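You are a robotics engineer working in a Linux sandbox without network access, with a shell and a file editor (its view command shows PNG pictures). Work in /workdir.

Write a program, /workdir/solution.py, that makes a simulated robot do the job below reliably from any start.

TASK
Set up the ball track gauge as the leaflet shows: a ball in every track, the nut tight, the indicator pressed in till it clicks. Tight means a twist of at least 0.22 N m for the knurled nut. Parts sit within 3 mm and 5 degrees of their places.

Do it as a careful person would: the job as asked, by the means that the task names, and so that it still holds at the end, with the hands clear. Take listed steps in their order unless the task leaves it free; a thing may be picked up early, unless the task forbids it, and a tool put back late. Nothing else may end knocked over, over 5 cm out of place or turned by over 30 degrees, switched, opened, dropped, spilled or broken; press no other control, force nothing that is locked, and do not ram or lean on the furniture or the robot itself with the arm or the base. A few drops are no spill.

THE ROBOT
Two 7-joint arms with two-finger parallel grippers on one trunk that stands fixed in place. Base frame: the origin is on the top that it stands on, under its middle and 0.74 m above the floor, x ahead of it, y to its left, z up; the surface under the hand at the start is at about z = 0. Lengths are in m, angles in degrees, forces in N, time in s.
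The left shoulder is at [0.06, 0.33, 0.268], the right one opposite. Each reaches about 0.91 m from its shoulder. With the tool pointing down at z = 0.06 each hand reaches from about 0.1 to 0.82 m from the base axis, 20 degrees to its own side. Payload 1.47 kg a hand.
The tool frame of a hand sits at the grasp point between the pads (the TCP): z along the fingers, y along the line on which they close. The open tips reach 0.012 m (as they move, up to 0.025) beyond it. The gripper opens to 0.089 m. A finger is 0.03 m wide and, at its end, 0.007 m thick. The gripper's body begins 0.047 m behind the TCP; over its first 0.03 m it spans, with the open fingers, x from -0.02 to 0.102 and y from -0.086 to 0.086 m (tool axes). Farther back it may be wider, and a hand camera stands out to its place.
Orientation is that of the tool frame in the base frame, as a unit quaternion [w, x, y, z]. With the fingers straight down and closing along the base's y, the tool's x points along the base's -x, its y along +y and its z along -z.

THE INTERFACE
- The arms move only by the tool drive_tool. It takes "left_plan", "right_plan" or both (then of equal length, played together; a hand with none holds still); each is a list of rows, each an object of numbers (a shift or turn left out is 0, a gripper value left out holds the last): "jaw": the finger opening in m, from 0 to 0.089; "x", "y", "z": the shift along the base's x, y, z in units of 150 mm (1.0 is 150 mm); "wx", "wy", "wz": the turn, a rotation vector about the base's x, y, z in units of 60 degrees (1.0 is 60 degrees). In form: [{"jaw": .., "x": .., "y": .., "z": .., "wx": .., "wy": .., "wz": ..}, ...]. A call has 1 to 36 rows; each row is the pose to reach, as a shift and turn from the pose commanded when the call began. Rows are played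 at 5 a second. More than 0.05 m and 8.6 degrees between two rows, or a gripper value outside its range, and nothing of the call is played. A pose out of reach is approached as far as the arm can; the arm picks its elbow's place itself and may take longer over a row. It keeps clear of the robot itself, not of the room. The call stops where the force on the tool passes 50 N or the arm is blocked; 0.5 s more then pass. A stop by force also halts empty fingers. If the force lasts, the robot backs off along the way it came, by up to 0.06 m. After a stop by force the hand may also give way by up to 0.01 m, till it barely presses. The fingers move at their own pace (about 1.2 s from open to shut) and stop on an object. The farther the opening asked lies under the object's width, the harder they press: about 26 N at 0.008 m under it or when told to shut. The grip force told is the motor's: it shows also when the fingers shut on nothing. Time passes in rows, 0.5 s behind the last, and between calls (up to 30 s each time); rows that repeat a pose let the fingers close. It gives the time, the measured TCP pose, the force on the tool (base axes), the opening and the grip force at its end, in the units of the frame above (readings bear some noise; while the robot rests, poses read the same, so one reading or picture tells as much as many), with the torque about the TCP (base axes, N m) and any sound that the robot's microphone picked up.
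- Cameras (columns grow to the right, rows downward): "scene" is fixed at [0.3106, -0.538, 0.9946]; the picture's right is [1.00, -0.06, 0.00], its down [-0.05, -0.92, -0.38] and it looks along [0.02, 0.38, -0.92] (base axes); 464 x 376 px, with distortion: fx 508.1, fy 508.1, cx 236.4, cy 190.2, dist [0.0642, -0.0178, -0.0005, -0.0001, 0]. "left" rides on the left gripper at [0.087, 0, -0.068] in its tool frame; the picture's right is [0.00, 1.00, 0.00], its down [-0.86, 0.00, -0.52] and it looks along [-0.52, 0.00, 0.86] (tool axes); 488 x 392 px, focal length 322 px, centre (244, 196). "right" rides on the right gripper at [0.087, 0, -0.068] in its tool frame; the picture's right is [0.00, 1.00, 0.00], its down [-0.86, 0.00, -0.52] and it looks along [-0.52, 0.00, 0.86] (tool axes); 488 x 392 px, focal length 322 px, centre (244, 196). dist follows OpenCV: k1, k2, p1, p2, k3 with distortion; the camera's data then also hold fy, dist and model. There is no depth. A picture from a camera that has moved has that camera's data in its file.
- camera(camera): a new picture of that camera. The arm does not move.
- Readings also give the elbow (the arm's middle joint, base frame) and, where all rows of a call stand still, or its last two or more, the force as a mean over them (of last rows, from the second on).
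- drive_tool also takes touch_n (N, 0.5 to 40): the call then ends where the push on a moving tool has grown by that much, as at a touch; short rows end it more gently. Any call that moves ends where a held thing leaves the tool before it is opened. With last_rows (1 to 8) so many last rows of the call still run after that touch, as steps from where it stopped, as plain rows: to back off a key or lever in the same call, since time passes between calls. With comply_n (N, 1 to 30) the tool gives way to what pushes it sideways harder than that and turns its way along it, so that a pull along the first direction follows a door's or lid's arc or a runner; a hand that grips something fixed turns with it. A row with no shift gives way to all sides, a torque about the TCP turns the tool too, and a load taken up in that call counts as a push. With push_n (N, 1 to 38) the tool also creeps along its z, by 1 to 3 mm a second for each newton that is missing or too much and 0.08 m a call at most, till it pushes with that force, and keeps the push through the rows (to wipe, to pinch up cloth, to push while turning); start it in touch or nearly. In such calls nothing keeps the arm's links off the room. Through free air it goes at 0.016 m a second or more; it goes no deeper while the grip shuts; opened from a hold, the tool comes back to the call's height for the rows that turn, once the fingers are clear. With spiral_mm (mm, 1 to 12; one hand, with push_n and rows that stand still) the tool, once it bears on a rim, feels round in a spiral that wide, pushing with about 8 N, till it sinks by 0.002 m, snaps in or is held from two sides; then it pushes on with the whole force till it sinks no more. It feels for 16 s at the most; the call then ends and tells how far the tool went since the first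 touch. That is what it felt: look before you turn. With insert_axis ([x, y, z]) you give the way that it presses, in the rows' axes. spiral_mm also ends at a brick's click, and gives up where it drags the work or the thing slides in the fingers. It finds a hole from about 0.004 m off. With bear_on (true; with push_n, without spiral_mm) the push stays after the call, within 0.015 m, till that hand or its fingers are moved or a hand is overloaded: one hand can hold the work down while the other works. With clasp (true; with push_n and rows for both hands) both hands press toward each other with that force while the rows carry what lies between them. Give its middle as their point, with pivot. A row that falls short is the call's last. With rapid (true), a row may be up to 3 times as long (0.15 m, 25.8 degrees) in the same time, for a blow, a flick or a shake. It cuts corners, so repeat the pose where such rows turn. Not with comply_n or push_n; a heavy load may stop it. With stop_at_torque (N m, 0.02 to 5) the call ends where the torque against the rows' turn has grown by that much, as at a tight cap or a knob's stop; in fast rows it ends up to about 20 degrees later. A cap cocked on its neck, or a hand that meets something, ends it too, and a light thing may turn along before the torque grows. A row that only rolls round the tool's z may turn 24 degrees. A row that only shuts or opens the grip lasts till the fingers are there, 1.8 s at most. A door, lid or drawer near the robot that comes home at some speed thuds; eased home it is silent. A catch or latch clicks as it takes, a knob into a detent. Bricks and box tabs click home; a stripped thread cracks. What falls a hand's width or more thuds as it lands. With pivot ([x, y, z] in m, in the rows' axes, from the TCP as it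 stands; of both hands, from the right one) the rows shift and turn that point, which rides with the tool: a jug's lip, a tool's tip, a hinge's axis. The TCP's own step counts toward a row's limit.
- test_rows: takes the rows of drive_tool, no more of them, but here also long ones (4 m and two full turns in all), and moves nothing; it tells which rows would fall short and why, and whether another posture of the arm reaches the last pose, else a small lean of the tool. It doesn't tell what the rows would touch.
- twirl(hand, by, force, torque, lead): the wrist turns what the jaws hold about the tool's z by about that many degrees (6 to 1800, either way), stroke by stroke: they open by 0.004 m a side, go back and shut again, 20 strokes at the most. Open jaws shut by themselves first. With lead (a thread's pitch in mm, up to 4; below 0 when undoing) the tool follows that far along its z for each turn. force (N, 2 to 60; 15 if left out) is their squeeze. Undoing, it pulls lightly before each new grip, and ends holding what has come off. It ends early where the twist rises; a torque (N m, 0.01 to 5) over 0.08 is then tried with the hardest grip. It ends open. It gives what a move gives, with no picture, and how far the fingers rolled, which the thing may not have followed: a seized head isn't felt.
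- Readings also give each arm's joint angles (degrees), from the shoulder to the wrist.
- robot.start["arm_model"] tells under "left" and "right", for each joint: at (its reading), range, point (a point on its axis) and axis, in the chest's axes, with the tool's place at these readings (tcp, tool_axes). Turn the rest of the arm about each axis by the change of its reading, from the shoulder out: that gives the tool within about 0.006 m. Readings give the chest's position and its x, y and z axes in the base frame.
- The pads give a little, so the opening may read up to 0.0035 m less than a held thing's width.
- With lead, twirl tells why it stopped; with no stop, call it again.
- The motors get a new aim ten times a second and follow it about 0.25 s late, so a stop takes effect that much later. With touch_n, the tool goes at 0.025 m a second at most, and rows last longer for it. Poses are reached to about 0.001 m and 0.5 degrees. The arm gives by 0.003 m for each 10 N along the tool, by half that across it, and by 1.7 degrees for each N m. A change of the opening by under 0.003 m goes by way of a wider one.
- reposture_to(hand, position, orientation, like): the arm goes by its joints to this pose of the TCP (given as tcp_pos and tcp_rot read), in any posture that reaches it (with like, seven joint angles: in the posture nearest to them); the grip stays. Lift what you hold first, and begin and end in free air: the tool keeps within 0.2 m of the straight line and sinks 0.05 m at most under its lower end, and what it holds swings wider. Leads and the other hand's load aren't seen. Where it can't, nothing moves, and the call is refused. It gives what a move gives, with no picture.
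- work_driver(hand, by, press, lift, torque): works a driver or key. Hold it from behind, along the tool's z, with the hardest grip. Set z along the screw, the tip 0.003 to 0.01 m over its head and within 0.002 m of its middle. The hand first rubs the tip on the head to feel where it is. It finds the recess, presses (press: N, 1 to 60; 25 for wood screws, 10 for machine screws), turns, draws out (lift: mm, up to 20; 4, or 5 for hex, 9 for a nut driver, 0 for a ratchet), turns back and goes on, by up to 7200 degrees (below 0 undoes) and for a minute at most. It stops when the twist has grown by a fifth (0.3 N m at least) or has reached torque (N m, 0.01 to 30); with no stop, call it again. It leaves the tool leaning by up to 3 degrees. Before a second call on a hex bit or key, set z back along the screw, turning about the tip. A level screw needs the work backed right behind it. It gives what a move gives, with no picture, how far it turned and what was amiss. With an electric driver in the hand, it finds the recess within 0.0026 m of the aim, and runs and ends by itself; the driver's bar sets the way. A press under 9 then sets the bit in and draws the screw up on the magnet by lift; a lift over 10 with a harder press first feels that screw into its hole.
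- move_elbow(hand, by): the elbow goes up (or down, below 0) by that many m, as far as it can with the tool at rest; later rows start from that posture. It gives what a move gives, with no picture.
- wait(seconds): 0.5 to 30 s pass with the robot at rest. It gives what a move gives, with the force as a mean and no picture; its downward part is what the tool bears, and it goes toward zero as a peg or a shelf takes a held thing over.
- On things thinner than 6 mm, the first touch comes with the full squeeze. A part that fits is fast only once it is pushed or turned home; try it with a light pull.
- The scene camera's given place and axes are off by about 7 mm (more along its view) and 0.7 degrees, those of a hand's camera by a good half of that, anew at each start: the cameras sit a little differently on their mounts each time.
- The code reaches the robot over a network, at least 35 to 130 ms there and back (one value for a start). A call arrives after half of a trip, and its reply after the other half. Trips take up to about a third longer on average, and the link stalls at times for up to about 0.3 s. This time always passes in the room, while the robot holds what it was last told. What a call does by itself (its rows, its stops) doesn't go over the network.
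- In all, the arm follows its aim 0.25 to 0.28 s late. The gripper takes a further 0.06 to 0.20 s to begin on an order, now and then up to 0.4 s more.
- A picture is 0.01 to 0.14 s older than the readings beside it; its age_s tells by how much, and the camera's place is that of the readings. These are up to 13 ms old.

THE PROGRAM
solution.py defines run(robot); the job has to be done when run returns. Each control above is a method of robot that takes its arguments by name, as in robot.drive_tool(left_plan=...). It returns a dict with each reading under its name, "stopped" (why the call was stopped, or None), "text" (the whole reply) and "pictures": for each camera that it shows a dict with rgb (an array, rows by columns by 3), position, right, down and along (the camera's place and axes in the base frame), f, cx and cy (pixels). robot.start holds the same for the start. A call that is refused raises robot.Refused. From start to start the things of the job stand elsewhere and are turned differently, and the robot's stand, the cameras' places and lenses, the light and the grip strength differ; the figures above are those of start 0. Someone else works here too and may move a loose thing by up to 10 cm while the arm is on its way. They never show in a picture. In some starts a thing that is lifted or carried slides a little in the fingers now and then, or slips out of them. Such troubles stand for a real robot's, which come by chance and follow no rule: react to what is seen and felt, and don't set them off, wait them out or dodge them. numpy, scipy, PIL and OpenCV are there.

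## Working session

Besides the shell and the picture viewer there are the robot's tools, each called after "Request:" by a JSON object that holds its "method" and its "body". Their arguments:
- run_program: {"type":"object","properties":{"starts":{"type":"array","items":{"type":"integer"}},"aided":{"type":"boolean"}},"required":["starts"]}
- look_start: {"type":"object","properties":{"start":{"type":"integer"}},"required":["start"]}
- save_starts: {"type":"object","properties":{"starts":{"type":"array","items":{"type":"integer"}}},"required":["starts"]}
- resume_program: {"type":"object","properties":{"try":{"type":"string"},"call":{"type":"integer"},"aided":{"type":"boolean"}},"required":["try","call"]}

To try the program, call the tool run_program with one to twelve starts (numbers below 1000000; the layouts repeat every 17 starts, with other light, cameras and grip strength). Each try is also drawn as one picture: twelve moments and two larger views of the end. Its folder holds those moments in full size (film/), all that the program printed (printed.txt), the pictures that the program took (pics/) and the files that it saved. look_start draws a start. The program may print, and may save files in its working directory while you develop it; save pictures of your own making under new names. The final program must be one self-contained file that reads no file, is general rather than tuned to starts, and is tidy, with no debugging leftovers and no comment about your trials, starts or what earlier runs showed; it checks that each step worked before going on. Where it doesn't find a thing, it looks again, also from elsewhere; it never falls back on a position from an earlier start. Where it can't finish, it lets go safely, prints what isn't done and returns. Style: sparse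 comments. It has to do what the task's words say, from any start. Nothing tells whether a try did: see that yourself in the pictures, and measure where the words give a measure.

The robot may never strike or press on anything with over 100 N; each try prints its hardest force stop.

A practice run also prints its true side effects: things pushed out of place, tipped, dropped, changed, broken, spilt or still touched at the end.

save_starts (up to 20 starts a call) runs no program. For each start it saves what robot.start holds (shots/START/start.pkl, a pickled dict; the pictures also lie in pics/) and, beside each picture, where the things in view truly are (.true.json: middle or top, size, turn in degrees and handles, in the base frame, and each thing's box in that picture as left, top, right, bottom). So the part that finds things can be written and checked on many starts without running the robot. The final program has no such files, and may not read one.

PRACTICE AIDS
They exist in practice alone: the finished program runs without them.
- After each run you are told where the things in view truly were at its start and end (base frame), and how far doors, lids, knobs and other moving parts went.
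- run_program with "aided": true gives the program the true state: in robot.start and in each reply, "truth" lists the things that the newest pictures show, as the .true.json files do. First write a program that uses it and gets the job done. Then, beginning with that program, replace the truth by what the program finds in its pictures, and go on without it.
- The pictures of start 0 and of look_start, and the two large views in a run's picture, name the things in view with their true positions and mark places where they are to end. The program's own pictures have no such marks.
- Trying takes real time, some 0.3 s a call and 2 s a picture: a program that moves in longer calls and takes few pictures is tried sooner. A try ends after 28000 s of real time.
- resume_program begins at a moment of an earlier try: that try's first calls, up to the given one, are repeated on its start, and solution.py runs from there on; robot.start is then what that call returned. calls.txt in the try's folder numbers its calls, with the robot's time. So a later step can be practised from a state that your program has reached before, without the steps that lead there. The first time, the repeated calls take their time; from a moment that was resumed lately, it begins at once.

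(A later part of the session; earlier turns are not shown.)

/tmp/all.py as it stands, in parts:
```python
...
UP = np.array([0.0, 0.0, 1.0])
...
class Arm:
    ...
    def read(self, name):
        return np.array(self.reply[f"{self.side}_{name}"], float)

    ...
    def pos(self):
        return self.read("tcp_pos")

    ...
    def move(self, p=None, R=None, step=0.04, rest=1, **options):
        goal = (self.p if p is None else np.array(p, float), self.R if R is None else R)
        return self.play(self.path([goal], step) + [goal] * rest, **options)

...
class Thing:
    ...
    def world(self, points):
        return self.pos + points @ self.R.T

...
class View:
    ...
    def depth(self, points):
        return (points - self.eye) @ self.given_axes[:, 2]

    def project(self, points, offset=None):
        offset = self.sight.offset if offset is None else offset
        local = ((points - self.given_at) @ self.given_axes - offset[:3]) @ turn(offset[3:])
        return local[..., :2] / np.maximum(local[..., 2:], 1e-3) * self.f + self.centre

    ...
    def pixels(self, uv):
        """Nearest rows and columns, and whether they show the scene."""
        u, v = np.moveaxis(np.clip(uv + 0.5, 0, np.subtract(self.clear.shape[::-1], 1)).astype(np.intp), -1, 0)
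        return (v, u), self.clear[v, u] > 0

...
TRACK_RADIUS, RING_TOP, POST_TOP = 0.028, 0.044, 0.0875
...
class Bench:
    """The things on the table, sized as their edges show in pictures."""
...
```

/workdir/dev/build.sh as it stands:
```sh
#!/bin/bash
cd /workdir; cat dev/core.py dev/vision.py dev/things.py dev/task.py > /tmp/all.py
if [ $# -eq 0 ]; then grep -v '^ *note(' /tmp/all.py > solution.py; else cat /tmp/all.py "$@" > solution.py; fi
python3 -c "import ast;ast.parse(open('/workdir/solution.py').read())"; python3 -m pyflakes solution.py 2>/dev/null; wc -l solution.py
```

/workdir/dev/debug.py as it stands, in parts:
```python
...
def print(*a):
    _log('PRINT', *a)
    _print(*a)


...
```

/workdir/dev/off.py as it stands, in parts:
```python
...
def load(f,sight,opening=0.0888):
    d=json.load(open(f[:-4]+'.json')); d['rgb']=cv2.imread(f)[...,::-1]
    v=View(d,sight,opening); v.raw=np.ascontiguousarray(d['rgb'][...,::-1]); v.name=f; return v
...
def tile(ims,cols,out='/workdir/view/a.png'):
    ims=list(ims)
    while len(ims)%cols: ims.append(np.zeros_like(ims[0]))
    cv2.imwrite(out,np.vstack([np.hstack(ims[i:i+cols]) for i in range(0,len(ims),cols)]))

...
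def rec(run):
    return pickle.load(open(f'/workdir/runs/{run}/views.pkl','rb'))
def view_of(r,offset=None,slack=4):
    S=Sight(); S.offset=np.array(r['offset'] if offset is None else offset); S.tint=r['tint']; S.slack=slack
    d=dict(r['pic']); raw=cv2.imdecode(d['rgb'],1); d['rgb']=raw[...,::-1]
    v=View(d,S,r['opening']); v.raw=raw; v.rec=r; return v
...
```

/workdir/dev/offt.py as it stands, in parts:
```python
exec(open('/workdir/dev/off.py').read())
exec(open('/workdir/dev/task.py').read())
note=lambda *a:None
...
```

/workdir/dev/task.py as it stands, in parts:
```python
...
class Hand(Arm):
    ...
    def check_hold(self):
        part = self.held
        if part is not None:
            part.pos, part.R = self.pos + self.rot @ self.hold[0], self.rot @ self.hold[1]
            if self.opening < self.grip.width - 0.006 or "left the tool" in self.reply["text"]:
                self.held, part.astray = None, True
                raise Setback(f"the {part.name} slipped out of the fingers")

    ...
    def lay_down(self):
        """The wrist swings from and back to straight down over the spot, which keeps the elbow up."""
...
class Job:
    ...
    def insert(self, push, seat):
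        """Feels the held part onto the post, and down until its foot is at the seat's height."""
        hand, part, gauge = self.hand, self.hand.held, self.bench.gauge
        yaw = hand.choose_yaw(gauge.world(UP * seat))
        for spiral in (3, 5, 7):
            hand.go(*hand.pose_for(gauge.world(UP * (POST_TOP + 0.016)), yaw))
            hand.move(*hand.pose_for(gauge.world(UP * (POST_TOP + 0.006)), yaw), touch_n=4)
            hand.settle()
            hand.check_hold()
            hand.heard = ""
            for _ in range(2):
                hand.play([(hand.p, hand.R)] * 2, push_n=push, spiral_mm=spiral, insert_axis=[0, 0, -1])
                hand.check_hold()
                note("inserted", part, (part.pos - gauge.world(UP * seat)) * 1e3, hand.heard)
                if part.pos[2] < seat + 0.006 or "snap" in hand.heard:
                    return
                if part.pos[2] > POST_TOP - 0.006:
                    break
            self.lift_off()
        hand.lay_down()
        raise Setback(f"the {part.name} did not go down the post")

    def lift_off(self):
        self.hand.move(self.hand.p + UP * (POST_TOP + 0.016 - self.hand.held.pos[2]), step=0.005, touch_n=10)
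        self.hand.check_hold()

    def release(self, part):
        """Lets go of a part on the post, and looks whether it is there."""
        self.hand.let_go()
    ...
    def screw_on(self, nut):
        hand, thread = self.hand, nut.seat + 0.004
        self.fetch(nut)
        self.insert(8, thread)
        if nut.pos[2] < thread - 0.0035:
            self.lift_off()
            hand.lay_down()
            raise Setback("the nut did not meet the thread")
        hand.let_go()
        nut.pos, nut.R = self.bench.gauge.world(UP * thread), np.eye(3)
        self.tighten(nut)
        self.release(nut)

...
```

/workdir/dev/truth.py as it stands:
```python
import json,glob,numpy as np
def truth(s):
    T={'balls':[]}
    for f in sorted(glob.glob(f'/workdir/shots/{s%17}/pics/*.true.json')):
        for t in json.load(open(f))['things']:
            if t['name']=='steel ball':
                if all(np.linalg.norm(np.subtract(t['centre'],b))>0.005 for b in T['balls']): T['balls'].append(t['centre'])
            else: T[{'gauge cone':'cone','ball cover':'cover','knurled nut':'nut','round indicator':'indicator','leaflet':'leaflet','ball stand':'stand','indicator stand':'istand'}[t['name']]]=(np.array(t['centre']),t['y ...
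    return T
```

View /workdir/runs/032_start209/film.png

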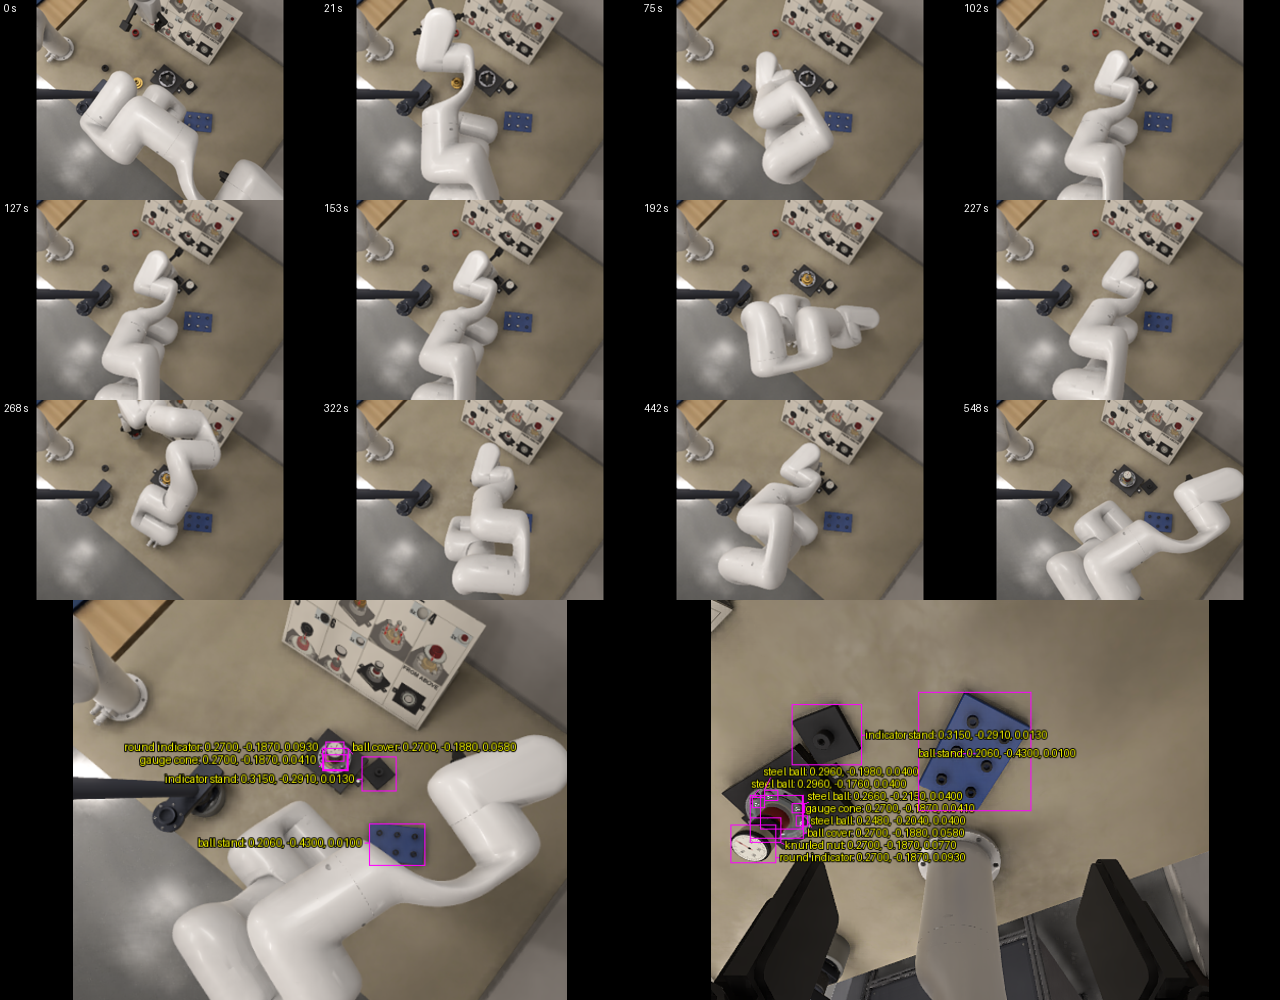

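```bash
cd /workdir; python3 - <<'EOF'
p='dev/task.py'
s=open(p).read()
s=s.replace("""                if part.pos[2] > POST_TOP - 0.006:
                    break
            self.lift_off()
""","""                if part.pos[2] > POST_TOP - 0.006:
                    break
            if not self.lift_off() and part is self.bench.nut:
                return
""")
s=s.replace("""    def lift_off(self):
        self.hand.move(self.hand.p + UP * (POST_TOP + 0.016 - self.hand.held.pos[2]), step=0.005, touch_n=10)
        self.hand.check_hold()
""","""    def lift_off(self):
        \"\"\"Draws the held part off the post; False if it holds against a light pull, as a nut does on its thread.\"\"\"
        free = self.hand.move(self.hand.p + UP * (POST_TOP + 0.016 - self.hand.held.pos[2]), step=0.005, touch_n=7)
        self.hand.check_hold()
        return free
""")
s=s.replace("""        if nut.pos[2] < thread - 0.0035:
            self.lift_off()
            hand.lay_down()
""","""        if nut.pos[2] < thread - 0.0035 and self.lift_off():
            hand.lay_down()
""")
open(p,'w').write(s)
EOF
cat dev/off.py | head -50; python3 - <<'EOF'
import pickle,cv2,numpy as np
ims=[]
for run in ('032_start204','032_start209','033_start220','033_start214'):
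    V=pickle.load(open(f'/workdir/runs/{run}/views.pkl','rb'))
    print(run,[v['tag'].split('/')[-3:] for v in V[:8]][0])
EOF
```

```text
import sys, glob, json, time; sys.path.insert(0,'/workdir/dev')
for _f in ('core','vision','things'): exec(open(f'/workdir/dev/{_f}.py').read())
from truth import truth
np.set_printoptions(precision=2,suppress=True,linewidth=200)
def load(f,sight,opening=0.0888):
    d=json.load(open(f[:-4]+'.json')); d['rgb']=cv2.imread(f)[...,::-1]
    v=View(d,sight,opening); v.raw=np.ascontiguousarray(d['rgb'][...,::-1]); v.name=f; return v
def draw(v,things,k=2,gamma=.7,mask=False):
    im=(255*(v.raw/255.)**gamma).astype(np.uint8)
    if mask: im[v.clear==0]//=2
    im=cv2.resize(im,None,fx=k,fy=k,interpolation=cv2.INTER_CUBIC)
    for t in things:
        if t.pos is None: continue
        for q in (v.project(t.world(t.outline(v.eye)[:,0]))+.5)*k-.5:
            if abs(q).max()<5000: cv2.circle(im,(int(q[0]*16),int(q[1]*16)),16,(0,255,0),-1,cv2.LINE_AA,4)
    return im
def zoom(v,t,half,size=400,gamma=.7,things=None,c=None):
    c=t.world(UP*t.top/2) if c is None else c
    uv=v.project(c); k=size/(2*half*v.f/v.depth(c))
    M=np.array([[-k,0,size/2+k*uv[0]],[0,-k,size/2+k*uv[1]]])
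    im=cv2.warpAffine((255*(v.raw/255.)**gamma).astype(np.uint8),M,(size,size),flags=cv2.INTER_CUBIC)
    for t in ([t] if things is None else things):
        for q in v.project(t.world(t.outline(v.eye)[:,0]))@M[:,:2].T+M[:,2]: cv2.circle(im,(int(q[0]*16),int(q[1]*16)),16,(0,255,0),-1,cv2.LINE_AA,4)
    return im
def tile(ims,cols,out='/workdir/view/a.png'):
    ims=list(ims)
    while len(ims)%cols: ims.append(np.zeros_like(ims[0]))
    cv2.imwrite(out,np.vstack([np.hstack(ims[i:i+cols]) for i in range(0,len(ims),cols)]))

import pickle
def rec(run):
    return pickle.load(open(f'/workdir/runs/{run}/views.pkl','rb'))
def view_of(r,offset=None,slack=4):
    S=Sight(); S.offset=np.array(r['offset'] if offset is None else offset); S.tint=r['tint']; S.slack=slack
    d=dict(r['pic']); raw=cv2.imdecode(d['rgb'],1); d['rgb']=raw[...,::-1]
    v=View(d,S,r['opening']); v.raw=raw; v.rec=r; return v
def true_of(r,name):
    T=r['truth'] or []; T=T['things'] if isinstance(T,dict) else T
    name={'cone': 'gauge cone', 'cover': 'ball cover', 'nut': 'knurled nut', 'indicator': 'round indicator', 'ball': 'steel ball'}.get(name,name)
    return [t for t in T if t['name']==name]
def label(im,text):
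    im=np.ascontiguousarray(im); cv2.putText(im,text,(3,14),0,0.45,(0,255,255),1); return im
032_start204 ['sweep_view', 'look_at', 'look']
032_start209 ['sweep_view', 'look_at', 'look']
033_start220 ['sweep_view', 'look_at', 'look']
033_start214 ['sweep_view', 'look_at', 'look']
```

```bash
cd /workdir; ls view | head -40; ls start0/pics
```

```text
a.png
b.png
c.png
scenes0.png
scenes1.png
000_left.json
000_left.png
000_right.json
000_right.png
000_scene.json
000_scene.png
```

```bash
cd /workdir; cat > /tmp/leaf.py <<'EOF'
exec(open('/workdir/dev/off.py').read())
ims=[]
for run in ('032_start204','032_start209','033_start220','033_start214'):
    R=rec(run); B=Bench()
    name,pos,rot=[t for t in R[-1]['things'] if t[0]=='leaflet'][0]
    L=B.leaflet; L.pos,L.R=pos,rot
    xs,ys=np.meshgrid(np.linspace(-.21,.21,630),np.linspace(.158,-.158,474))
    P=L.world(np.stack([xs,ys,0*xs],-1))
    best=None
    acc=np.zeros((474,630,3)); w=np.zeros((474,630))
    for r in R[:12]:
        v=view_of(r,R[-1]['offset']); uv=v.project(P).astype(np.float32)
        ok=v.pixels(uv)[1]&(v.depth(P)>0.05)
        im=cv2.remap(v.raw,uv[...,0],uv[...,1],cv2.INTER_CUBIC)
        q=ok/np.maximum(v.depth(P),0.05)
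        m=q>w; acc[m]=im[m]; w[m]=q[m]
    ims.append(acc.astype(np.uint8))
tile(ims,2)
EOF
python3 /tmp/leaf.py
```

```text
(no output)
```

View /workdir/view/a.png

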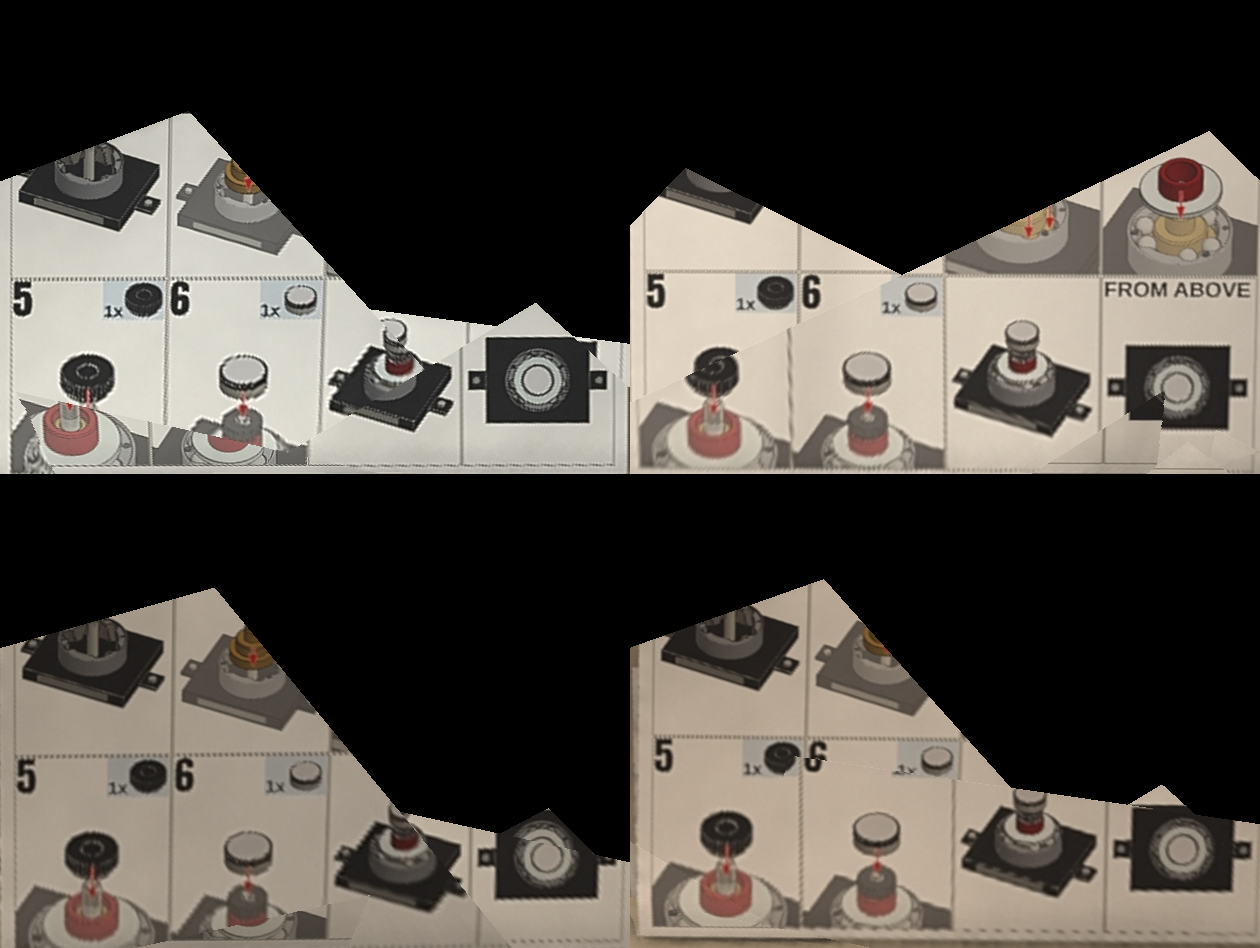

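```bash
cd /workdir; dev/build.sh dev/debug.py
```

```text
1328 solution.py
```

Request:
{"method": "run_program", "body": {"starts": [1001,2302,3603,4904,5205,6506,7807,8108,9409,10710,11011,12312]}}

```text
start 1001: the program ran to its end; ended at 473 s after 193 calls; force stops 0; side effects: none; picture: runs/034_start1001/film.png
truly, at the start (base frame, m): gauge cone middle [0.135, -0.13, 0.023], turned 166.0 degrees; steel ball middle [0.215, -0.329, 0.025], turned 179.0 degrees; steel ball middle [0.214, -0.371, 0.025], turned 179.0 degrees; steel ball middle [0.213, -0.413, 0.025], turned 179.0 degrees; steel ball middle [0.257, -0.33, 0.025], turned 179.0 degrees; steel ball middle [0.256, -0.372, 0.025], turned 179.0 degrees; steel ball middle [0.255, -0.414, 0.025], turned 179.0 degrees; ball cover middle [0.321, 0.093, 0.011], turned -155.0 degrees; knurled nut middle [0.228, 0.02, 0.008], turned 173.0 degrees; round indicator middle [0.37, -0.321, 0.031], turned -110.0 degrees; leaflet middle [0.551, -0.103, 0.133], turned -96.0 degrees; ball stand middle [0.235, -0.372, 0.01], turned -91.0 degrees
truly, at the end (base frame, m): gauge cone middle [0.27, -0.187, 0.041], turned 134.0 degrees; steel ball middle [0.266, -0.215, 0.04], turned -138.0 degrees; steel ball middle [0.248, -0.17, 0.04], turned 110.0 degrees; steel ball middle [0.296, -0.176, 0.04], turned -144.0 degrees; steel ball middle [0.248, -0.204, 0.04], turned 169.0 degrees; steel ball middle [0.267, -0.159, 0.04], turned -92.0 degrees; steel ball middle [0.296, -0.198, 0.04], turned 173.0 degrees; ball cover middle [0.271, -0.188, 0.058], turned -180.0 degrees; knurled nut middle [0.27, -0.187, 0.077], turned -131.0 degrees; round indicator middle [0.27, -0.187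, 0.093], turned -78.0 degrees; ball stand middle [0.235, -0.371, 0.01], turned -91.0 degrees; indicator stand middle [0.37, -0.321, 0.013], turned -110.0 degrees
The gauge is set up.
cpu 58 clock 473.3 calls 193 views 38

start 2302: the program ran to its end; ended at 541 s after 209 calls; force stops 0; side effects: none; picture: runs/034_start2302/film.png
truly, at the start (base frame, m): gauge cone middle [0.148, -0.192, 0.023], turned -135.0 degrees; steel ball middle [0.268, -0.291, 0.025], turned -110.0 degrees; steel ball middle [0.307, -0.305, 0.025], turned -110.0 degrees; steel ball middle [0.347, -0.319, 0.025], turned -110.0 degrees; steel ball middle [0.282, -0.252, 0.025], turned -110.0 degrees; steel ball middle [0.322, -0.266, 0.025], turned -110.0 degrees; steel ball middle [0.361, -0.28, 0.025], turned -110.0 degrees; ball cover middle [0.159, 0.075, 0.011], turned -172.0 degrees; knurled nut middle [0.195, -0.082, 0.008], turned -154.0 degrees; round indicator middle [0.493, -0.152, 0.031], turned -65.0 degrees; ball stand middle [0.314, -0.285, 0.01], turned -20.0 degrees; leaflet middle [0.579, 0.009, 0.133], turned -47.0 degrees; indicator stand middle [0.493, -0.152, 0.013], turned -65.0 degrees
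truly, at the end (base frame, m): gauge cone middle [0.323, -0.154, 0.041], turned -156.0 degrees; steel ball middle [0.34, -0.176, 0.04], turned -177.0 degrees; steel ball middle [0.295, -0.157, 0.04], turned -111.0 degrees; steel ball middle [0.334, -0.127, 0.04], turned -19.0 degrees; steel ball middle [0.319, -0.181, 0.04], turned -38.0 degrees; steel ball middle [0.301, -0.136, 0.04], turned 156.0 degrees; steel ball middle [0.349, -0.143, 0.04], turned -100.0 degrees; ball cover middle [0.324, -0.154, 0.058], turned 139.0 degrees; knurled nut middle [0.323, -0.153, 0.077], turned -93.0 degrees; round indicator middle [0.323, -0.153, 0.093], turned -50.0 degrees; ball stand middle [0.315, -0.286, 0.01], turned -20.0 degrees
the cover slipped out of the fingers; trying again
The gauge is set up.
cpu 93 clock 540.8 calls 209 views 48

start 3603: the program ran to its end; ended at 460 s after 184 calls; force stops 0; side effects: none; picture: runs/034_start3603/film.png
truly, at the start (base frame, m): gauge cone middle [0.124, -0.128, 0.023], turned -110.0 degrees; steel ball middle [0.242, -0.261, 0.025], turned -126.0 degrees; steel ball middle [0.232, -0.202, 0.025], turned -126.0 degrees; steel ball middle [0.266, -0.227, 0.025], turned -126.0 degrees; ball cover middle [0.159, 0.219, 0.011], turned -152.0 degrees; knurled nut middle [0.14, 0.086, 0.008], turned -128.0 degrees; round indicator middle [0.412, -0.163, 0.031], turned -53.0 degrees; leaflet middle [0.534, 0.017, 0.133], turned -44.0 degrees; indicator stand middle [0.412, -0.163, 0.013], turned -53.0 degrees; ball stand middle [0.22, -0.219, 0.01], turned -36.0 degrees
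truly, at the end (base frame, m): gauge cone middle [0.252, -0.083, 0.041], turned -128.0 degrees; steel ball middle [0.27, -0.105, 0.04], turned -69.0 degrees; steel ball middle [0.225, -0.086, 0.04], turned -159.0 degrees; steel ball middle [0.263, -0.057, 0.04], turned -96.0 degrees; steel ball middle [0.249, -0.111, 0.04], turned -113.0 degrees; steel ball middle [0.231, -0.065, 0.04], turned -16.0 degrees; steel ball middle [0.279, -0.072, 0.04], turned -103.0 degrees; ball cover middle [0.252, -0.083, 0.058], turned -179.0 degrees; knurled nut middle [0.252, -0.083, 0.077], turned -71.0 degrees; round indicator middle [0.252, -0.083, 0.093], turned -27.0 degrees; ball stand middle [0.22, -0.219, 0.01], turned -36.0 degrees; indicator stand middle [0.412, -0.163, 0.013], turned -53.0 degrees
The gauge is set up.
cpu 59 clock 459.7 calls 184 views 38

start 4904: the program ran to its end; ended at 499 s after 191 calls; force stops 0; side effects: none; picture: runs/034_start4904/film.png
truly, at the start (base frame, m): gauge cone middle [0.222, -0.049, 0.023], turned -164.0 degrees; steel ball middle [0.226, -0.339, 0.025], turned 146.0 degrees; steel ball middle [0.203, -0.374, 0.025], turned 146.0 degrees; steel ball middle [0.179, -0.409, 0.025], turned 146.0 degrees; steel ball middle [0.261, -0.363, 0.025], turned 146.0 degrees; steel ball middle [0.237, -0.398, 0.025], turned 146.0 degrees; steel ball middle [0.214, -0.433, 0.025], turned 146.0 degrees; ball cover middle [0.416, 0.076, 0.011], turned 170.0 degrees; knurled nut middle [0.157, 0.067, 0.008], turned -151.0 degrees; round indicator middle [0.355, -0.36, 0.031], turned -97.0 degrees; leaflet middle [0.539, -0.222, 0.133], turned -95.0 degrees; ball stand middle [0.22, -0.386, 0.01], turned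 -124.0 degrees
truly, at the end (base frame, m): gauge cone middle [0.27, -0.187, 0.041], turned 178.0 degrees; steel ball middle [0.266, -0.215, 0.04], turned -131.0 degrees; steel ball middle [0.248, -0.17, 0.04], turned 122.0 degrees; steel ball middle [0.296, -0.176, 0.04], turned -139.0 degrees; steel ball middle [0.248, -0.204, 0.04], turned -157.0 degrees; steel ball middle [0.266, -0.159, 0.04], turned -105.0 degrees; steel ball middle [0.296, -0.198, 0.04], turned 131.0 degrees; ball cover middle [0.269, -0.186, 0.058], turned 154.0 degrees; knurled nut middle [0.27, -0.187, 0.077], turned -106.0 degrees; round indicator middle [0.27, -0.187, 0.093], turned -57.0 degrees; ball stand middle [0.22, -0.386, 0.01], turned -124.0 degrees; indicator stand middle [0.355, -0.36, 0.013], turned -97.0 degrees; leaflet middle [0.539, -0.222, 0.133], turned -95.0 degrees
The gauge is set up.
cpu 62 clock 499.3 calls 191 views 38

start 5205: the program ran to its end; ended at 466 s after 180 calls; force stops 0; side effects: none; picture: runs/034_start5205/film.png
truly, at the start (base frame, m): gauge cone middle [0.174, -0.175, 0.023], turned -151.0 degrees; steel ball middle [0.294, -0.396, 0.025], turned -96.0 degrees; steel ball middle [0.336, -0.4, 0.025], turned -96.0 degrees; steel ball middle [0.378, -0.404, 0.025], turned -96.0 degrees; steel ball middle [0.299, -0.354, 0.025], turned -96.0 degrees; steel ball middle [0.34, -0.358, 0.025], turned -96.0 degrees; steel ball middle [0.382, -0.362, 0.025], turned -96.0 degrees; ball cover middle [0.173, 0.087, 0.011], turned -137.0 degrees; knurled nut middle [0.01, -0.112, 0.008], turned -102.0 degrees; round indicator middle [0.423, -0.249, 0.031], turned -57.0 degrees; leaflet middle [0.55, 0.023, 0.133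], turned -49.0 degrees; ball stand middle [0.338, -0.379, 0.01], turned -6.0 degrees; indicator stand middle [0.423, -0.249, 0.013], turned -57.0 degrees
truly, at the end (base frame, m): gauge cone middle [0.323, -0.154, 0.041], turned 178.0 degrees; steel ball middle [0.349, -0.143, 0.04], turned -73.0 degrees; steel ball middle [0.301, -0.136, 0.04], turned -113.0 degrees; steel ball middle [0.319, -0.181, 0.04], turned 17.0 degrees; steel ball middle [0.296, -0.158, 0.04], turned -81.0 degrees; steel ball middle [0.34, -0.176, 0.04], turned -106.0 degrees; ball cover middle [0.324, -0.154, 0.058], turned 179.0 degrees; knurled nut middle [0.323, -0.153, 0.077], turned -23.0 degrees; round indicator middle [0.323, -0.153, 0.093], turned -35.0 degrees; ball stand middle [0.338, -0.379, 0.01], turned -6.0 degrees; indicator stand middle [0.423, -0.249, 0.013], turned -57.0 degrees
The gauge is set up.
cpu 60 clock 466.3 calls 180 views 38

start 6506: the program ran to its end; ended at 475 s after 183 calls; force stops 0; side effects: none; picture: runs/034_start6506/film.png
truly, at the start (base frame, m): gauge cone middle [0.16, -0.115, 0.023], turned -112.0 degrees; steel ball middle [0.263, -0.368, 0.025], turned -97.0 degrees; steel ball middle [0.305, -0.373, 0.025], turned -97.0 degrees; steel ball middle [0.347, -0.378, 0.025], turned -97.0 degrees; steel ball middle [0.269, -0.326, 0.025], turned -97.0 degrees; steel ball middle [0.31, -0.331, 0.025], turned -97.0 degrees; steel ball middle [0.352, -0.337, 0.025], turned -97.0 degrees; ball cover middle [0.185, 0.102, 0.011], turned -163.0 degrees; knurled nut middle [0.234, -0.051, 0.008], turned -124.0 degrees; round indicator middle [0.508, -0.306, 0.031], turned -64.0 degrees; leaflet middle [0.56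, 0.013, 0.133], turned -50.0 degrees; indicator stand middle [0.508, -0.306, 0.013], turned -64.0 degrees; ball stand middle [0.308, -0.352, 0.01], turned -7.0 degrees
truly, at the end (base frame, m): gauge cone middle [0.323, -0.154, 0.041], turned -145.0 degrees; steel ball middle [0.34, -0.176, 0.04], turned -134.0 degrees; steel ball middle [0.295, -0.157, 0.04], turned -65.0 degrees; steel ball middle [0.319, -0.181, 0.04], turned -10.0 degrees; steel ball middle [0.301, -0.136, 0.04], turned -109.0 degrees; ball cover middle [0.324, -0.154, 0.058], turned 157.0 degrees; knurled nut middle [0.323, -0.153, 0.077], turned -48.0 degrees; round indicator middle [0.323, -0.153, 0.093], turned -33.0 degrees; ball stand middle [0.308, -0.352, 0.01], turned -7.0 degrees; indicator stand middle [0.508, -0.306, 0.013], turned -64.0 degrees
The gauge is set up.
cpu 65 clock 474.5 calls 183 views 38

start 7807: the program ran to its end; ended at 496 s after 187 calls; force stops 0; side effects: none; picture: runs/034_start7807/film.png
truly, at the start (base frame, m): gauge cone middle [0.162, -0.219, 0.023], turned -103.0 degrees; steel ball middle [0.337, -0.35, 0.025], turned -111.0 degrees; steel ball middle [0.376, -0.365, 0.025], turned -111.0 degrees; steel ball middle [0.416, -0.38, 0.025], turned -111.0 degrees; steel ball middle [0.352, -0.31, 0.025], turned -111.0 degrees; steel ball middle [0.392, -0.325, 0.025], turned -111.0 degrees; steel ball middle [0.431, -0.341, 0.025], turned -111.0 degrees; ball cover middle [0.174, 0.083, 0.011], turned -157.0 degrees; knurled nut middle [0.153, -0.082, 0.008], turned -172.0 degrees; round indicator middle [0.433, -0.22, 0.031], turned -17.0 degrees; ball stand middle [0.384, -0.345, 0.01], turned -21.0 degrees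; leaflet middle [0.571, -0.011, 0.133], turned -47.0 degrees; indicator stand middle [0.433, -0.22, 0.013], turned -17.0 degrees
truly, at the end (base frame, m): gauge cone middle [0.323, -0.154, 0.041], turned -110.0 degrees; steel ball middle [0.34, -0.176, 0.04], turned -129.0 degrees; steel ball middle [0.295, -0.157, 0.04], turned -117.0 degrees; steel ball middle [0.334, -0.127, 0.04], turned -21.0 degrees; steel ball middle [0.319, -0.181, 0.04], turned -6.0 degrees; steel ball middle [0.301, -0.136, 0.04], turned -147.0 degrees; steel ball middle [0.349, -0.143, 0.04], turned -98.0 degrees; ball cover middle [0.323, -0.154, 0.058], turned 162.0 degrees; knurled nut middle [0.323, -0.153, 0.077], turned -125.0 degrees; round indicator middle [0.323, -0.153, 0.093], turned 1.0 degrees; ball stand middle [0.384, -0.345, 0.01], turned -21.0 degrees; indicator stand middle [0.433, -0.22, 0.013], turned -17.0 degrees
The gauge is set up.
cpu 63 clock 496.4 calls 187 views 38

start 8108: the program ran to its end; ended at 552 s after 202 calls; force stops 0; side effects: none; picture: runs/034_start8108/film.png
truly, at the start (base frame, m): gauge cone middle [0.124, -0.128, 0.023], turned -110.0 degrees; steel ball middle [0.174, -0.211, 0.025], turned -126.0 degrees; steel ball middle [0.208, -0.236, 0.025], turned -126.0 degrees; steel ball middle [0.242, -0.261, 0.025], turned -126.0 degrees; steel ball middle [0.198, -0.178, 0.025], turned -126.0 degrees; steel ball middle [0.232, -0.202, 0.025], turned -126.0 degrees; steel ball middle [0.266, -0.227, 0.025], turned -126.0 degrees; ball cover middle [0.159, 0.219, 0.011], turned -152.0 degrees; knurled nut middle [0.14, 0.086, 0.008], turned -128.0 degrees; round indicator middle [0.412, -0.163, 0.031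], turned -53.0 degrees; leaflet middle [0.534, 0.017, 0.133], turned -44.0 degrees; indicator stand middle [0.412, -0.163, 0.013], turned -53.0 degrees; ball stand middle [0.22, -0.219, 0.01], turned -36.0 degrees
truly, at the end (base frame, m): gauge cone middle [0.253, -0.083, 0.041], turned -127.0 degrees; steel ball middle [0.27, -0.105, 0.04], turned -42.0 degrees; steel ball middle [0.225, -0.086, 0.04], turned -141.0 degrees; steel ball middle [0.249, -0.111, 0.04], turned -84.0 degrees; steel ball middle [0.279, -0.072, 0.04], turned -133.0 degrees; ball cover middle [0.253, -0.083, 0.058], turned -178.0 degrees; knurled nut middle [0.252, -0.083, 0.077], turned -68.0 degrees; round indicator middle [0.252, -0.083, 0.093], turned -27.0 degrees; ball stand middle [0.22, -0.219, 0.01], turned -36.0 degrees
the cone is not where it was; trying again
The gauge is set up.
cpu 111 clock 552.0 calls 202 views 50

start 9409: the program ran to its end; ended at 499 s after 183 calls; force stops 0; side effects: none; picture: runs/034_start9409/film.png
truly, at the start (base frame, m): gauge cone middle [0.222, -0.049, 0.023], turned -164.0 degrees; steel ball middle [0.226, -0.34, 0.025], turned 146.0 degrees; steel ball middle [0.203, -0.374, 0.025], turned 146.0 degrees; steel ball middle [0.179, -0.409, 0.025], turned 146.0 degrees; steel ball middle [0.261, -0.363, 0.025], turned 146.0 degrees; steel ball middle [0.237, -0.398, 0.025], turned 146.0 degrees; steel ball middle [0.213, -0.433, 0.025], turned 146.0 degrees; ball cover middle [0.416, 0.076, 0.011], turned 170.0 degrees; knurled nut middle [0.157, 0.067, 0.008], turned -151.0 degrees; round indicator middle [0.355, -0.36, 0.031], turned -97.0 degrees; leaflet middle [0.539, -0.223, 0.133], turned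 -95.0 degrees; indicator stand middle [0.355, -0.36, 0.013], turned -97.0 degrees; ball stand middle [0.22, -0.386, 0.01], turned -124.0 degrees
truly, at the end (base frame, m): gauge cone middle [0.27, -0.187, 0.041], turned 179.0 degrees; steel ball middle [0.266, -0.215, 0.04], turned -111.0 degrees; steel ball middle [0.247, -0.17, 0.04], turned 116.0 degrees; steel ball middle [0.296, -0.176, 0.04], turned -161.0 degrees; steel ball middle [0.247, -0.204, 0.04], turned -175.0 degrees; steel ball middle [0.266, -0.159, 0.04], turned -112.0 degrees; steel ball middle [0.296, -0.198, 0.04], turned 144.0 degrees; ball cover middle [0.27, -0.188, 0.058], turned 153.0 degrees; knurled nut middle [0.27, -0.187, 0.077], turned -109.0 degrees; round indicator middle [0.27, -0.187, 0.093], turned -57.0 degrees; ball stand middle [0.22, -0.386, 0.01], turned -124.0 degrees; indicator stand middle [0.355, -0.359, 0.013], turned -97.0 degrees; leaflet middle [0.539, -0.223, 0.133], turned -95.0 degrees
The gauge is set up.
cpu 61 clock 498.9 calls 183 views 38

start 10710: the program ran to its end; ended at 472 s after 181 calls; force stops 0; side effects: none; picture: runs/034_start10710/film.png
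truly, at the start (base frame, m): gauge cone middle [0.213, -0.023, 0.023], turned -111.0 degrees; steel ball middle [0.373, -0.365, 0.025], turned -115.0 degrees; steel ball middle [0.411, -0.383, 0.025], turned -115.0 degrees; steel ball middle [0.449, -0.401, 0.025], turned -115.0 degrees; steel ball middle [0.39, -0.327, 0.025], turned -115.0 degrees; steel ball middle [0.428, -0.345, 0.025], turned -115.0 degrees; steel ball middle [0.466, -0.362, 0.025], turned -115.0 degrees; ball cover middle [0.221, 0.121, 0.011], turned -133.0 degrees; knurled nut middle [0.077, -0.04, 0.008], turned -146.0 degrees; round indicator middle [0.452, -0.18, 0.031], turned -50.0 degrees; leaflet middle [0.534, 0.002, 0.133], turned -50.0 degrees; indicator stand middle [0.452, -0.18, 0.013], turned -50.0 degrees; ball stand middle [0.419, -0.364, 0.01], turned -25.0 degrees
truly, at the end (base frame, m): gauge cone middle [0.323, -0.154, 0.041], turned -145.0 degrees; steel ball middle [0.34, -0.176, 0.04], turned -173.0 degrees; steel ball middle [0.295, -0.157, 0.04], turned -64.0 degrees; steel ball middle [0.319, -0.181, 0.04], turned -36.0 degrees; steel ball middle [0.301, -0.136, 0.04], turned -153.0 degrees; steel ball middle [0.349, -0.143, 0.04], turned -115.0 degrees; ball cover middle [0.323, -0.154, 0.058], turned -171.0 degrees; knurled nut middle [0.323, -0.153, 0.077], turned -26.0 degrees; round indicator middle [0.323, -0.153, 0.093], turned -38.0 degrees; ball stand middle [0.419, -0.364, 0.01], turned -25.0 degrees
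The gauge is set up.
cpu 61 clock 471.9 calls 181 views 38

start 11011: the program ran to its end; ended at 472 s after 177 calls; force stops 0; side effects: none; picture: runs/034_start11011/film.png
truly, at the start (base frame, m): gauge cone middle [0.16, -0.115, 0.023], turned -112.0 degrees; steel ball middle [0.263, -0.368, 0.025], turned -97.0 degrees; steel ball middle [0.305, -0.373, 0.025], turned -97.0 degrees; steel ball middle [0.347, -0.378, 0.025], turned -97.0 degrees; steel ball middle [0.269, -0.326, 0.025], turned -97.0 degrees; steel ball middle [0.31, -0.331, 0.025], turned -97.0 degrees; steel ball middle [0.352, -0.337, 0.025], turned -97.0 degrees; ball cover middle [0.185, 0.102, 0.011], turned -163.0 degrees; knurled nut middle [0.234, -0.051, 0.008], turned -124.0 degrees; round indicator middle [0.509, -0.306, 0.031], turned -64.0 degrees; leaflet middle [0.56, 0.013, 0.133], turned -50.0 degrees; ball stand middle [0.308, -0.352, 0.01], turned -7.0 degrees; indicator stand middle [0.509, -0.306, 0.013], turned -64.0 degrees
truly, at the end (base frame, m): gauge cone middle [0.323, -0.153, 0.041], turned -146.0 degrees; steel ball middle [0.34, -0.176, 0.04], turned -117.0 degrees; steel ball middle [0.295, -0.157, 0.04], turned -67.0 degrees; steel ball middle [0.319, -0.181, 0.04], turned -8.0 degrees; steel ball middle [0.301, -0.136, 0.04], turned -145.0 degrees; steel ball middle [0.349, -0.143, 0.04], turned -81.0 degrees; ball cover middle [0.323, -0.153, 0.058], turned 155.0 degrees; knurled nut middle [0.323, -0.153, 0.077], turned -48.0 degrees; round indicator middle [0.323, -0.153, 0.093], turned -33.0 degrees; ball stand middle [0.308, -0.352, 0.01], turned -7.0 degrees; indicator stand middle [0.508, -0.306, 0.013], turned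 -64.0 degrees
The gauge is set up.
cpu 60 clock 471.6 calls 177 views 38

start 12312: the program ran to its end; ended at 477 s after 187 calls; force stops 0; side effects: none; picture: runs/034_start12312/film.png
truly, at the start (base frame, m): steel ball middle [0.337, -0.35, 0.025], turned -111.0 degrees; steel ball middle [0.376, -0.365, 0.025], turned -111.0 degrees; steel ball middle [0.416, -0.38, 0.025], turned -111.0 degrees; steel ball middle [0.352, -0.31, 0.025], turned -111.0 degrees; steel ball middle [0.392, -0.325, 0.025], turned -111.0 degrees; steel ball middle [0.431, -0.341, 0.025], turned -111.0 degrees; ball cover middle [0.174, 0.083, 0.011], turned -157.0 degrees; knurled nut middle [0.153, -0.082, 0.008], turned -172.0 degrees; round indicator middle [0.433, -0.22, 0.031], turned -17.0 degrees; leaflet middle [0.571, -0.011, 0.133], turned -47.0 degrees; indicator stand middle [0.433, -0.22, 0.013], turned -17.0 degrees; ball stand middle [0.384, -0.345, 0.01], turned -21.0 degrees
truly, at the end (base frame, m): gauge cone middle [0.323, -0.154, 0.041], turned -110.0 degrees; steel ball middle [0.34, -0.176, 0.04], turned -160.0 degrees; steel ball middle [0.295, -0.157, 0.04], turned -116.0 degrees; steel ball middle [0.319, -0.181, 0.04], turned -46.0 degrees; steel ball middle [0.301, -0.136, 0.04], turned 167.0 degrees; steel ball middle [0.349, -0.143, 0.04], turned -92.0 degrees; ball cover middle [0.323, -0.154, 0.058], turned 163.0 degrees; knurled nut middle [0.323, -0.153, 0.077], turned -122.0 degrees; round indicator middle [0.323, -0.153, 0.093], turned 1.0 degrees; ball stand middle [0.384, -0.345, 0.01], turned -21.0 degrees; indicator stand middle [0.434, -0.221, 0.013], turned -17.0 degrees
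The gauge is set up.
cpu 63 clock 476.7 calls 187 views 38
```

```bash
cd /workdir; cat > dev/marg.py <<'EOF'
import glob,re,sys,collections,numpy as np
D=collections.defaultdict(list)
for f in sorted(sum([glob.glob(f'/workdir/runs/{p}_*/log.txt') for p in sys.argv[1:]],[])):
    run=f.split('/')[-2]; n=0
    for l in open(f):
        t=l.split(None,3)[3].strip() if len(l.split())>3 else ''
        nums=lambda s:[float(x) for x in re.findall(r'-?\d+\.?\d*',s)]
        if t.startswith('tracks'):
            c=np.array(nums(t)); n+=1
            D['track full min'].append((c[c>0.35].min(),run)) if (c>0.35).any() else None
            D['track empty max'].append((-c[c<=0.35].max(),run)) if (c<=0.35).any() else None
            if 'nan' in t: print('nan',run,t)
        elif t.startswith('on post'):
            D['post '+t.split()[2]].append((nums(t.split(']')[1])[0],run))
        elif t.startswith('confirm'):
            D['confirm '+t[8:].split(' [')[0]].append((sum(nums(t.split(']')[-1])),run))
        elif t.startswith('spot'):
            D['spot '+t[5:].split(' [')[0]].append((nums(t.split(']')[-1])[0],run))
        elif t.startswith('gauge gauge'):
            D['gauge'].append((nums(t.split(']')[1])[0],run))
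        elif t.startswith('closed'):
            a,b=nums(t); D['closed lo '+t.split()[1]].append((a-b,run)); D['closed hi '+t.split()[1]].append((b-a,run))
        elif t.startswith('inserted'):
            d=nums(t.split(']')[1]); D['ins z '+t.split()[1]].append((-d[2],run)); D['ins xy '+t.split()[1]].append((-np.hypot(*d[:2]),run))
        elif t.startswith('twirl') and 'stopped' in t:
            D['twirl'].append((nums(t.split('rolled:')[1])[0],run)); D['twirl hi'].append((-nums(t.split('rolled:')[1])[0],run))
        elif 'out of reach' in t or 'would meet' in t or 'blocked' in t:
            if not t.startswith('test_rows'): print(run,l[:200].strip())
for k,v in sorted(D.items()):
    v=sorted(v); print(f'{k:24s} n={len(v):3d} med {v[len(v)//2][0]:6.2f} | '+' '.join(f'{a:.2f}({r[9:]})' for a,r in v[:6]))
EOF
python3 dev/marg.py 032 033 034
```

```text
032_start204 290.9 c150 v34    drive_tool   out of reach, approached as far as the arm can: row 9 (row 9: the arm would meet the robot's body; short by 0.004 m and 7.0 degrees) right [ 50.  -20.8 145.6] F [0.0, 0
032_start204 332.1 c166 v42    drive_tool   out of reach, approached as far as the arm can: row 3 (row 3: the arm would meet the robot's body; short by 0.004 m and 7.0 degrees) right [ 23.8 -63.9 152.5] F [0.6, -
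032_start211 9.2 c5 v-1    move_elbow by=0.2  out of reach, approached as far as the arm can: row 1 right [ 402.3 -499.   278.8] F [-0.6, 0.9, -0.1] w 0.0886
closed hi ball           n=174 med   0.00 | -0.40(216) -0.30(213) -0.30(214) -0.30(216) -0.30(218) -0.30(10710)
closed hi cone           n= 29 med   0.50 | -0.30(219) -0.10(210) -0.10(213) -0.10(2302) 0.00(218) 0.00(1001)
closed hi cover          n= 30 med   0.30 | -0.20(220) -0.20(8108) -0.10(210) -0.10(6506) 0.00(216) 0.10(214)
closed hi indicator      n= 29 med   0.00 | -0.40(5205) -0.30(210) -0.30(9409) -0.20(207) -0.20(208) -0.20(212)
closed hi nut            n= 30 med   0.20 | -0.50(209) -0.40(12312) -0.20(205) -0.20(3603) -0.20(4904) -0.10(208)
closed lo ball           n=174 med   0.00 | -0.40(206) -0.40(213) -0.30(207) -0.30(208) -0.30(1001) -0.30(3603)
closed lo cone           n= 29 med  -0.50 | -1.20(214) -1.20(217) -1.20(11011) -1.20(3603) -1.10(6506) -1.00(10710)
closed lo cover          n= 30 med  -0.30 | -1.70(206) -1.60(1001) -1.50(219) -1.30(2302) -1.20(207) -1.20(211)
closed lo indicator      n= 29 med   0.00 | -0.50(213) -0.40(215) -0.40(220) -0.30(217) -0.30(6506) -0.30(8108)
closed lo nut            n= 30 med  -0.10 | -1.30(1001) -1.20(206) -1.20(211) -1.20(2302) -1.10(207) -1.10(5205)
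confirm ball stand       n=376 med   1.49 | 1.05(5205) 1.07(214) 1.07(11011) 1.07(7807) 1.10(205) 1.12(211)
confirm cone             n= 89 med   1.43 | 0.02(219) 0.13(8108) 1.10(213) 1.15(219) 1.22(1001) 1.26(213)
confirm cover            n= 89 med   1.38 | 1.06(213) 1.10(220) 1.11(3603) 1.11(8108) 1.13(214) 1.14(10710)
confirm gauge            n= 29 med   1.28 | 1.07(12312) 1.08(213) 1.13(3603) 1.13(7807) 1.17(208) 1.19(205)
confirm indicator        n= 87 med   1.71 | 1.14(210) 1.26(209) 1.26(219) 1.27(12312) 1.30(5205) 1.31(207)
confirm leaflet          n= 29 med   1.25 | 0.87(210) 1.02(212) 1.07(213) 1.11(218) 1.14(219) 1.15(207)
confirm nut              n= 90 med   1.52 | 0.15(204) 1.25(213) 1.25(215) 1.25(1001) 1.28(220) 1.28(7807)
gauge                    n= 29 med   0.89 | 0.87(204) 0.87(208) 0.87(215) 0.87(220) 0.87(11011) 0.87(8108)
ins xy cone              n= 29 med  -1.32 | -2.45(211) -2.23(212) -2.14(215) -2.06(12312) -1.70(2302) -1.68(214)
ins xy cover             n= 29 med  -1.31 | -2.43(1001) -2.36(218) -2.32(213) -2.30(207) -2.20(215) -2.01(210)
ins xy indicator         n= 29 med  -0.86 | -1.63(217) -1.61(5205) -1.47(205) -1.43(219) -1.18(1001) -1.16(3603)
ins xy nut               n= 30 med  -0.84 | -1.93(207) -1.62(1001) -1.61(5205) -1.52(217) -1.50(209) -1.46(212)
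ins z cone               n= 29 med   0.20 | -0.51(7807) -0.48(219) -0.48(8108) -0.39(12312) -0.30(212) -0.20(4904)
ins z cover              n= 29 med   0.50 | -2.20(219) 0.00(211) -0.00(1001) 0.10(207) 0.10(208) 0.20(5205)
ins z indicator          n= 29 med   0.60 | -0.10(2302) 0.30(211) 0.30(216) 0.40(218) 0.40(4904) 0.40(7807)
ins z nut                n= 30 med   0.58 | -0.60(206) -0.60(1001) -0.40(219) -0.40(10710) -0.33(209) -0.30(210)
post cone                n= 29 med   0.71 | 0.63(213) 0.68(215) 0.68(220) 0.69(208) 0.69(214) 0.69(10710)
post cover               n= 29 med   0.80 | 0.72(213) 0.72(214) 0.73(205) 0.74(215) 0.76(5205) 0.77(218)
post indicator           n= 29 med   0.80 | 0.77(10710) 0.77(11011) 0.77(2302) 0.77(5205) 0.78(207) 0.78(211)
post nut                 n= 29 med   0.78 | 0.72(207) 0.72(11011) 0.73(208) 0.73(5205) 0.74(214) 0.74(10710)
spot ball stand          n= 29 med   0.84 | 0.76(9409) 0.77(207) 0.77(5205) 0.78(212) 0.78(11011) 0.78(4904)
spot cone                n= 29 med   0.90 | 0.54(205) 0.76(204) 0.76(218) 0.79(10710) 0.87(216) 0.89(209)
spot cover               n= 29 med   0.87 | 0.76(207) 0.79(5205) 0.81(211) 0.81(7807) 0.82(2302) 0.83(12312)
spot gauge               n= 29 med   0.75 | 0.69(211) 0.70(204) 0.70(3603) 0.72(220) 0.72(10710) 0.73(213)
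spot indicator           n= 29 med   0.87 | 0.77(206) 0.77(212) 0.77(4904) 0.77(9409) 0.83(218) 0.84(210)
spot leaflet             n= 29 med   0.74 | 0.67(213) 0.69(215) 0.69(217) 0.70(218) 0.70(9409) 0.71(206)
spot nut                 n= 29 med   0.88 | 0.71(214) 0.71(10710) 0.72(204) 0.75(206) 0.85(207) 0.85(5205)
track empty max          n=145 med  -0.08 | -0.22(4904) -0.16(213) -0.15(1001) -0.14(1001) -0.14(5205) -0.13(212)
track full min           n=174 med   0.83 | 0.40(211) 0.45(2302) 0.47(211) 0.51(2302) 0.60(216) 0.60(217)
twirl                    n= 29 med 810.00 | 787.00(210) 787.00(11011) 787.00(12312) 787.00(8108) 788.00(208) 801.00(216)
twirl hi                 n= 29 med -810.00 | -838.00(209) -838.00(9409) -836.00(10710) -832.00(212) -832.00(217) -832.00(4904)
```

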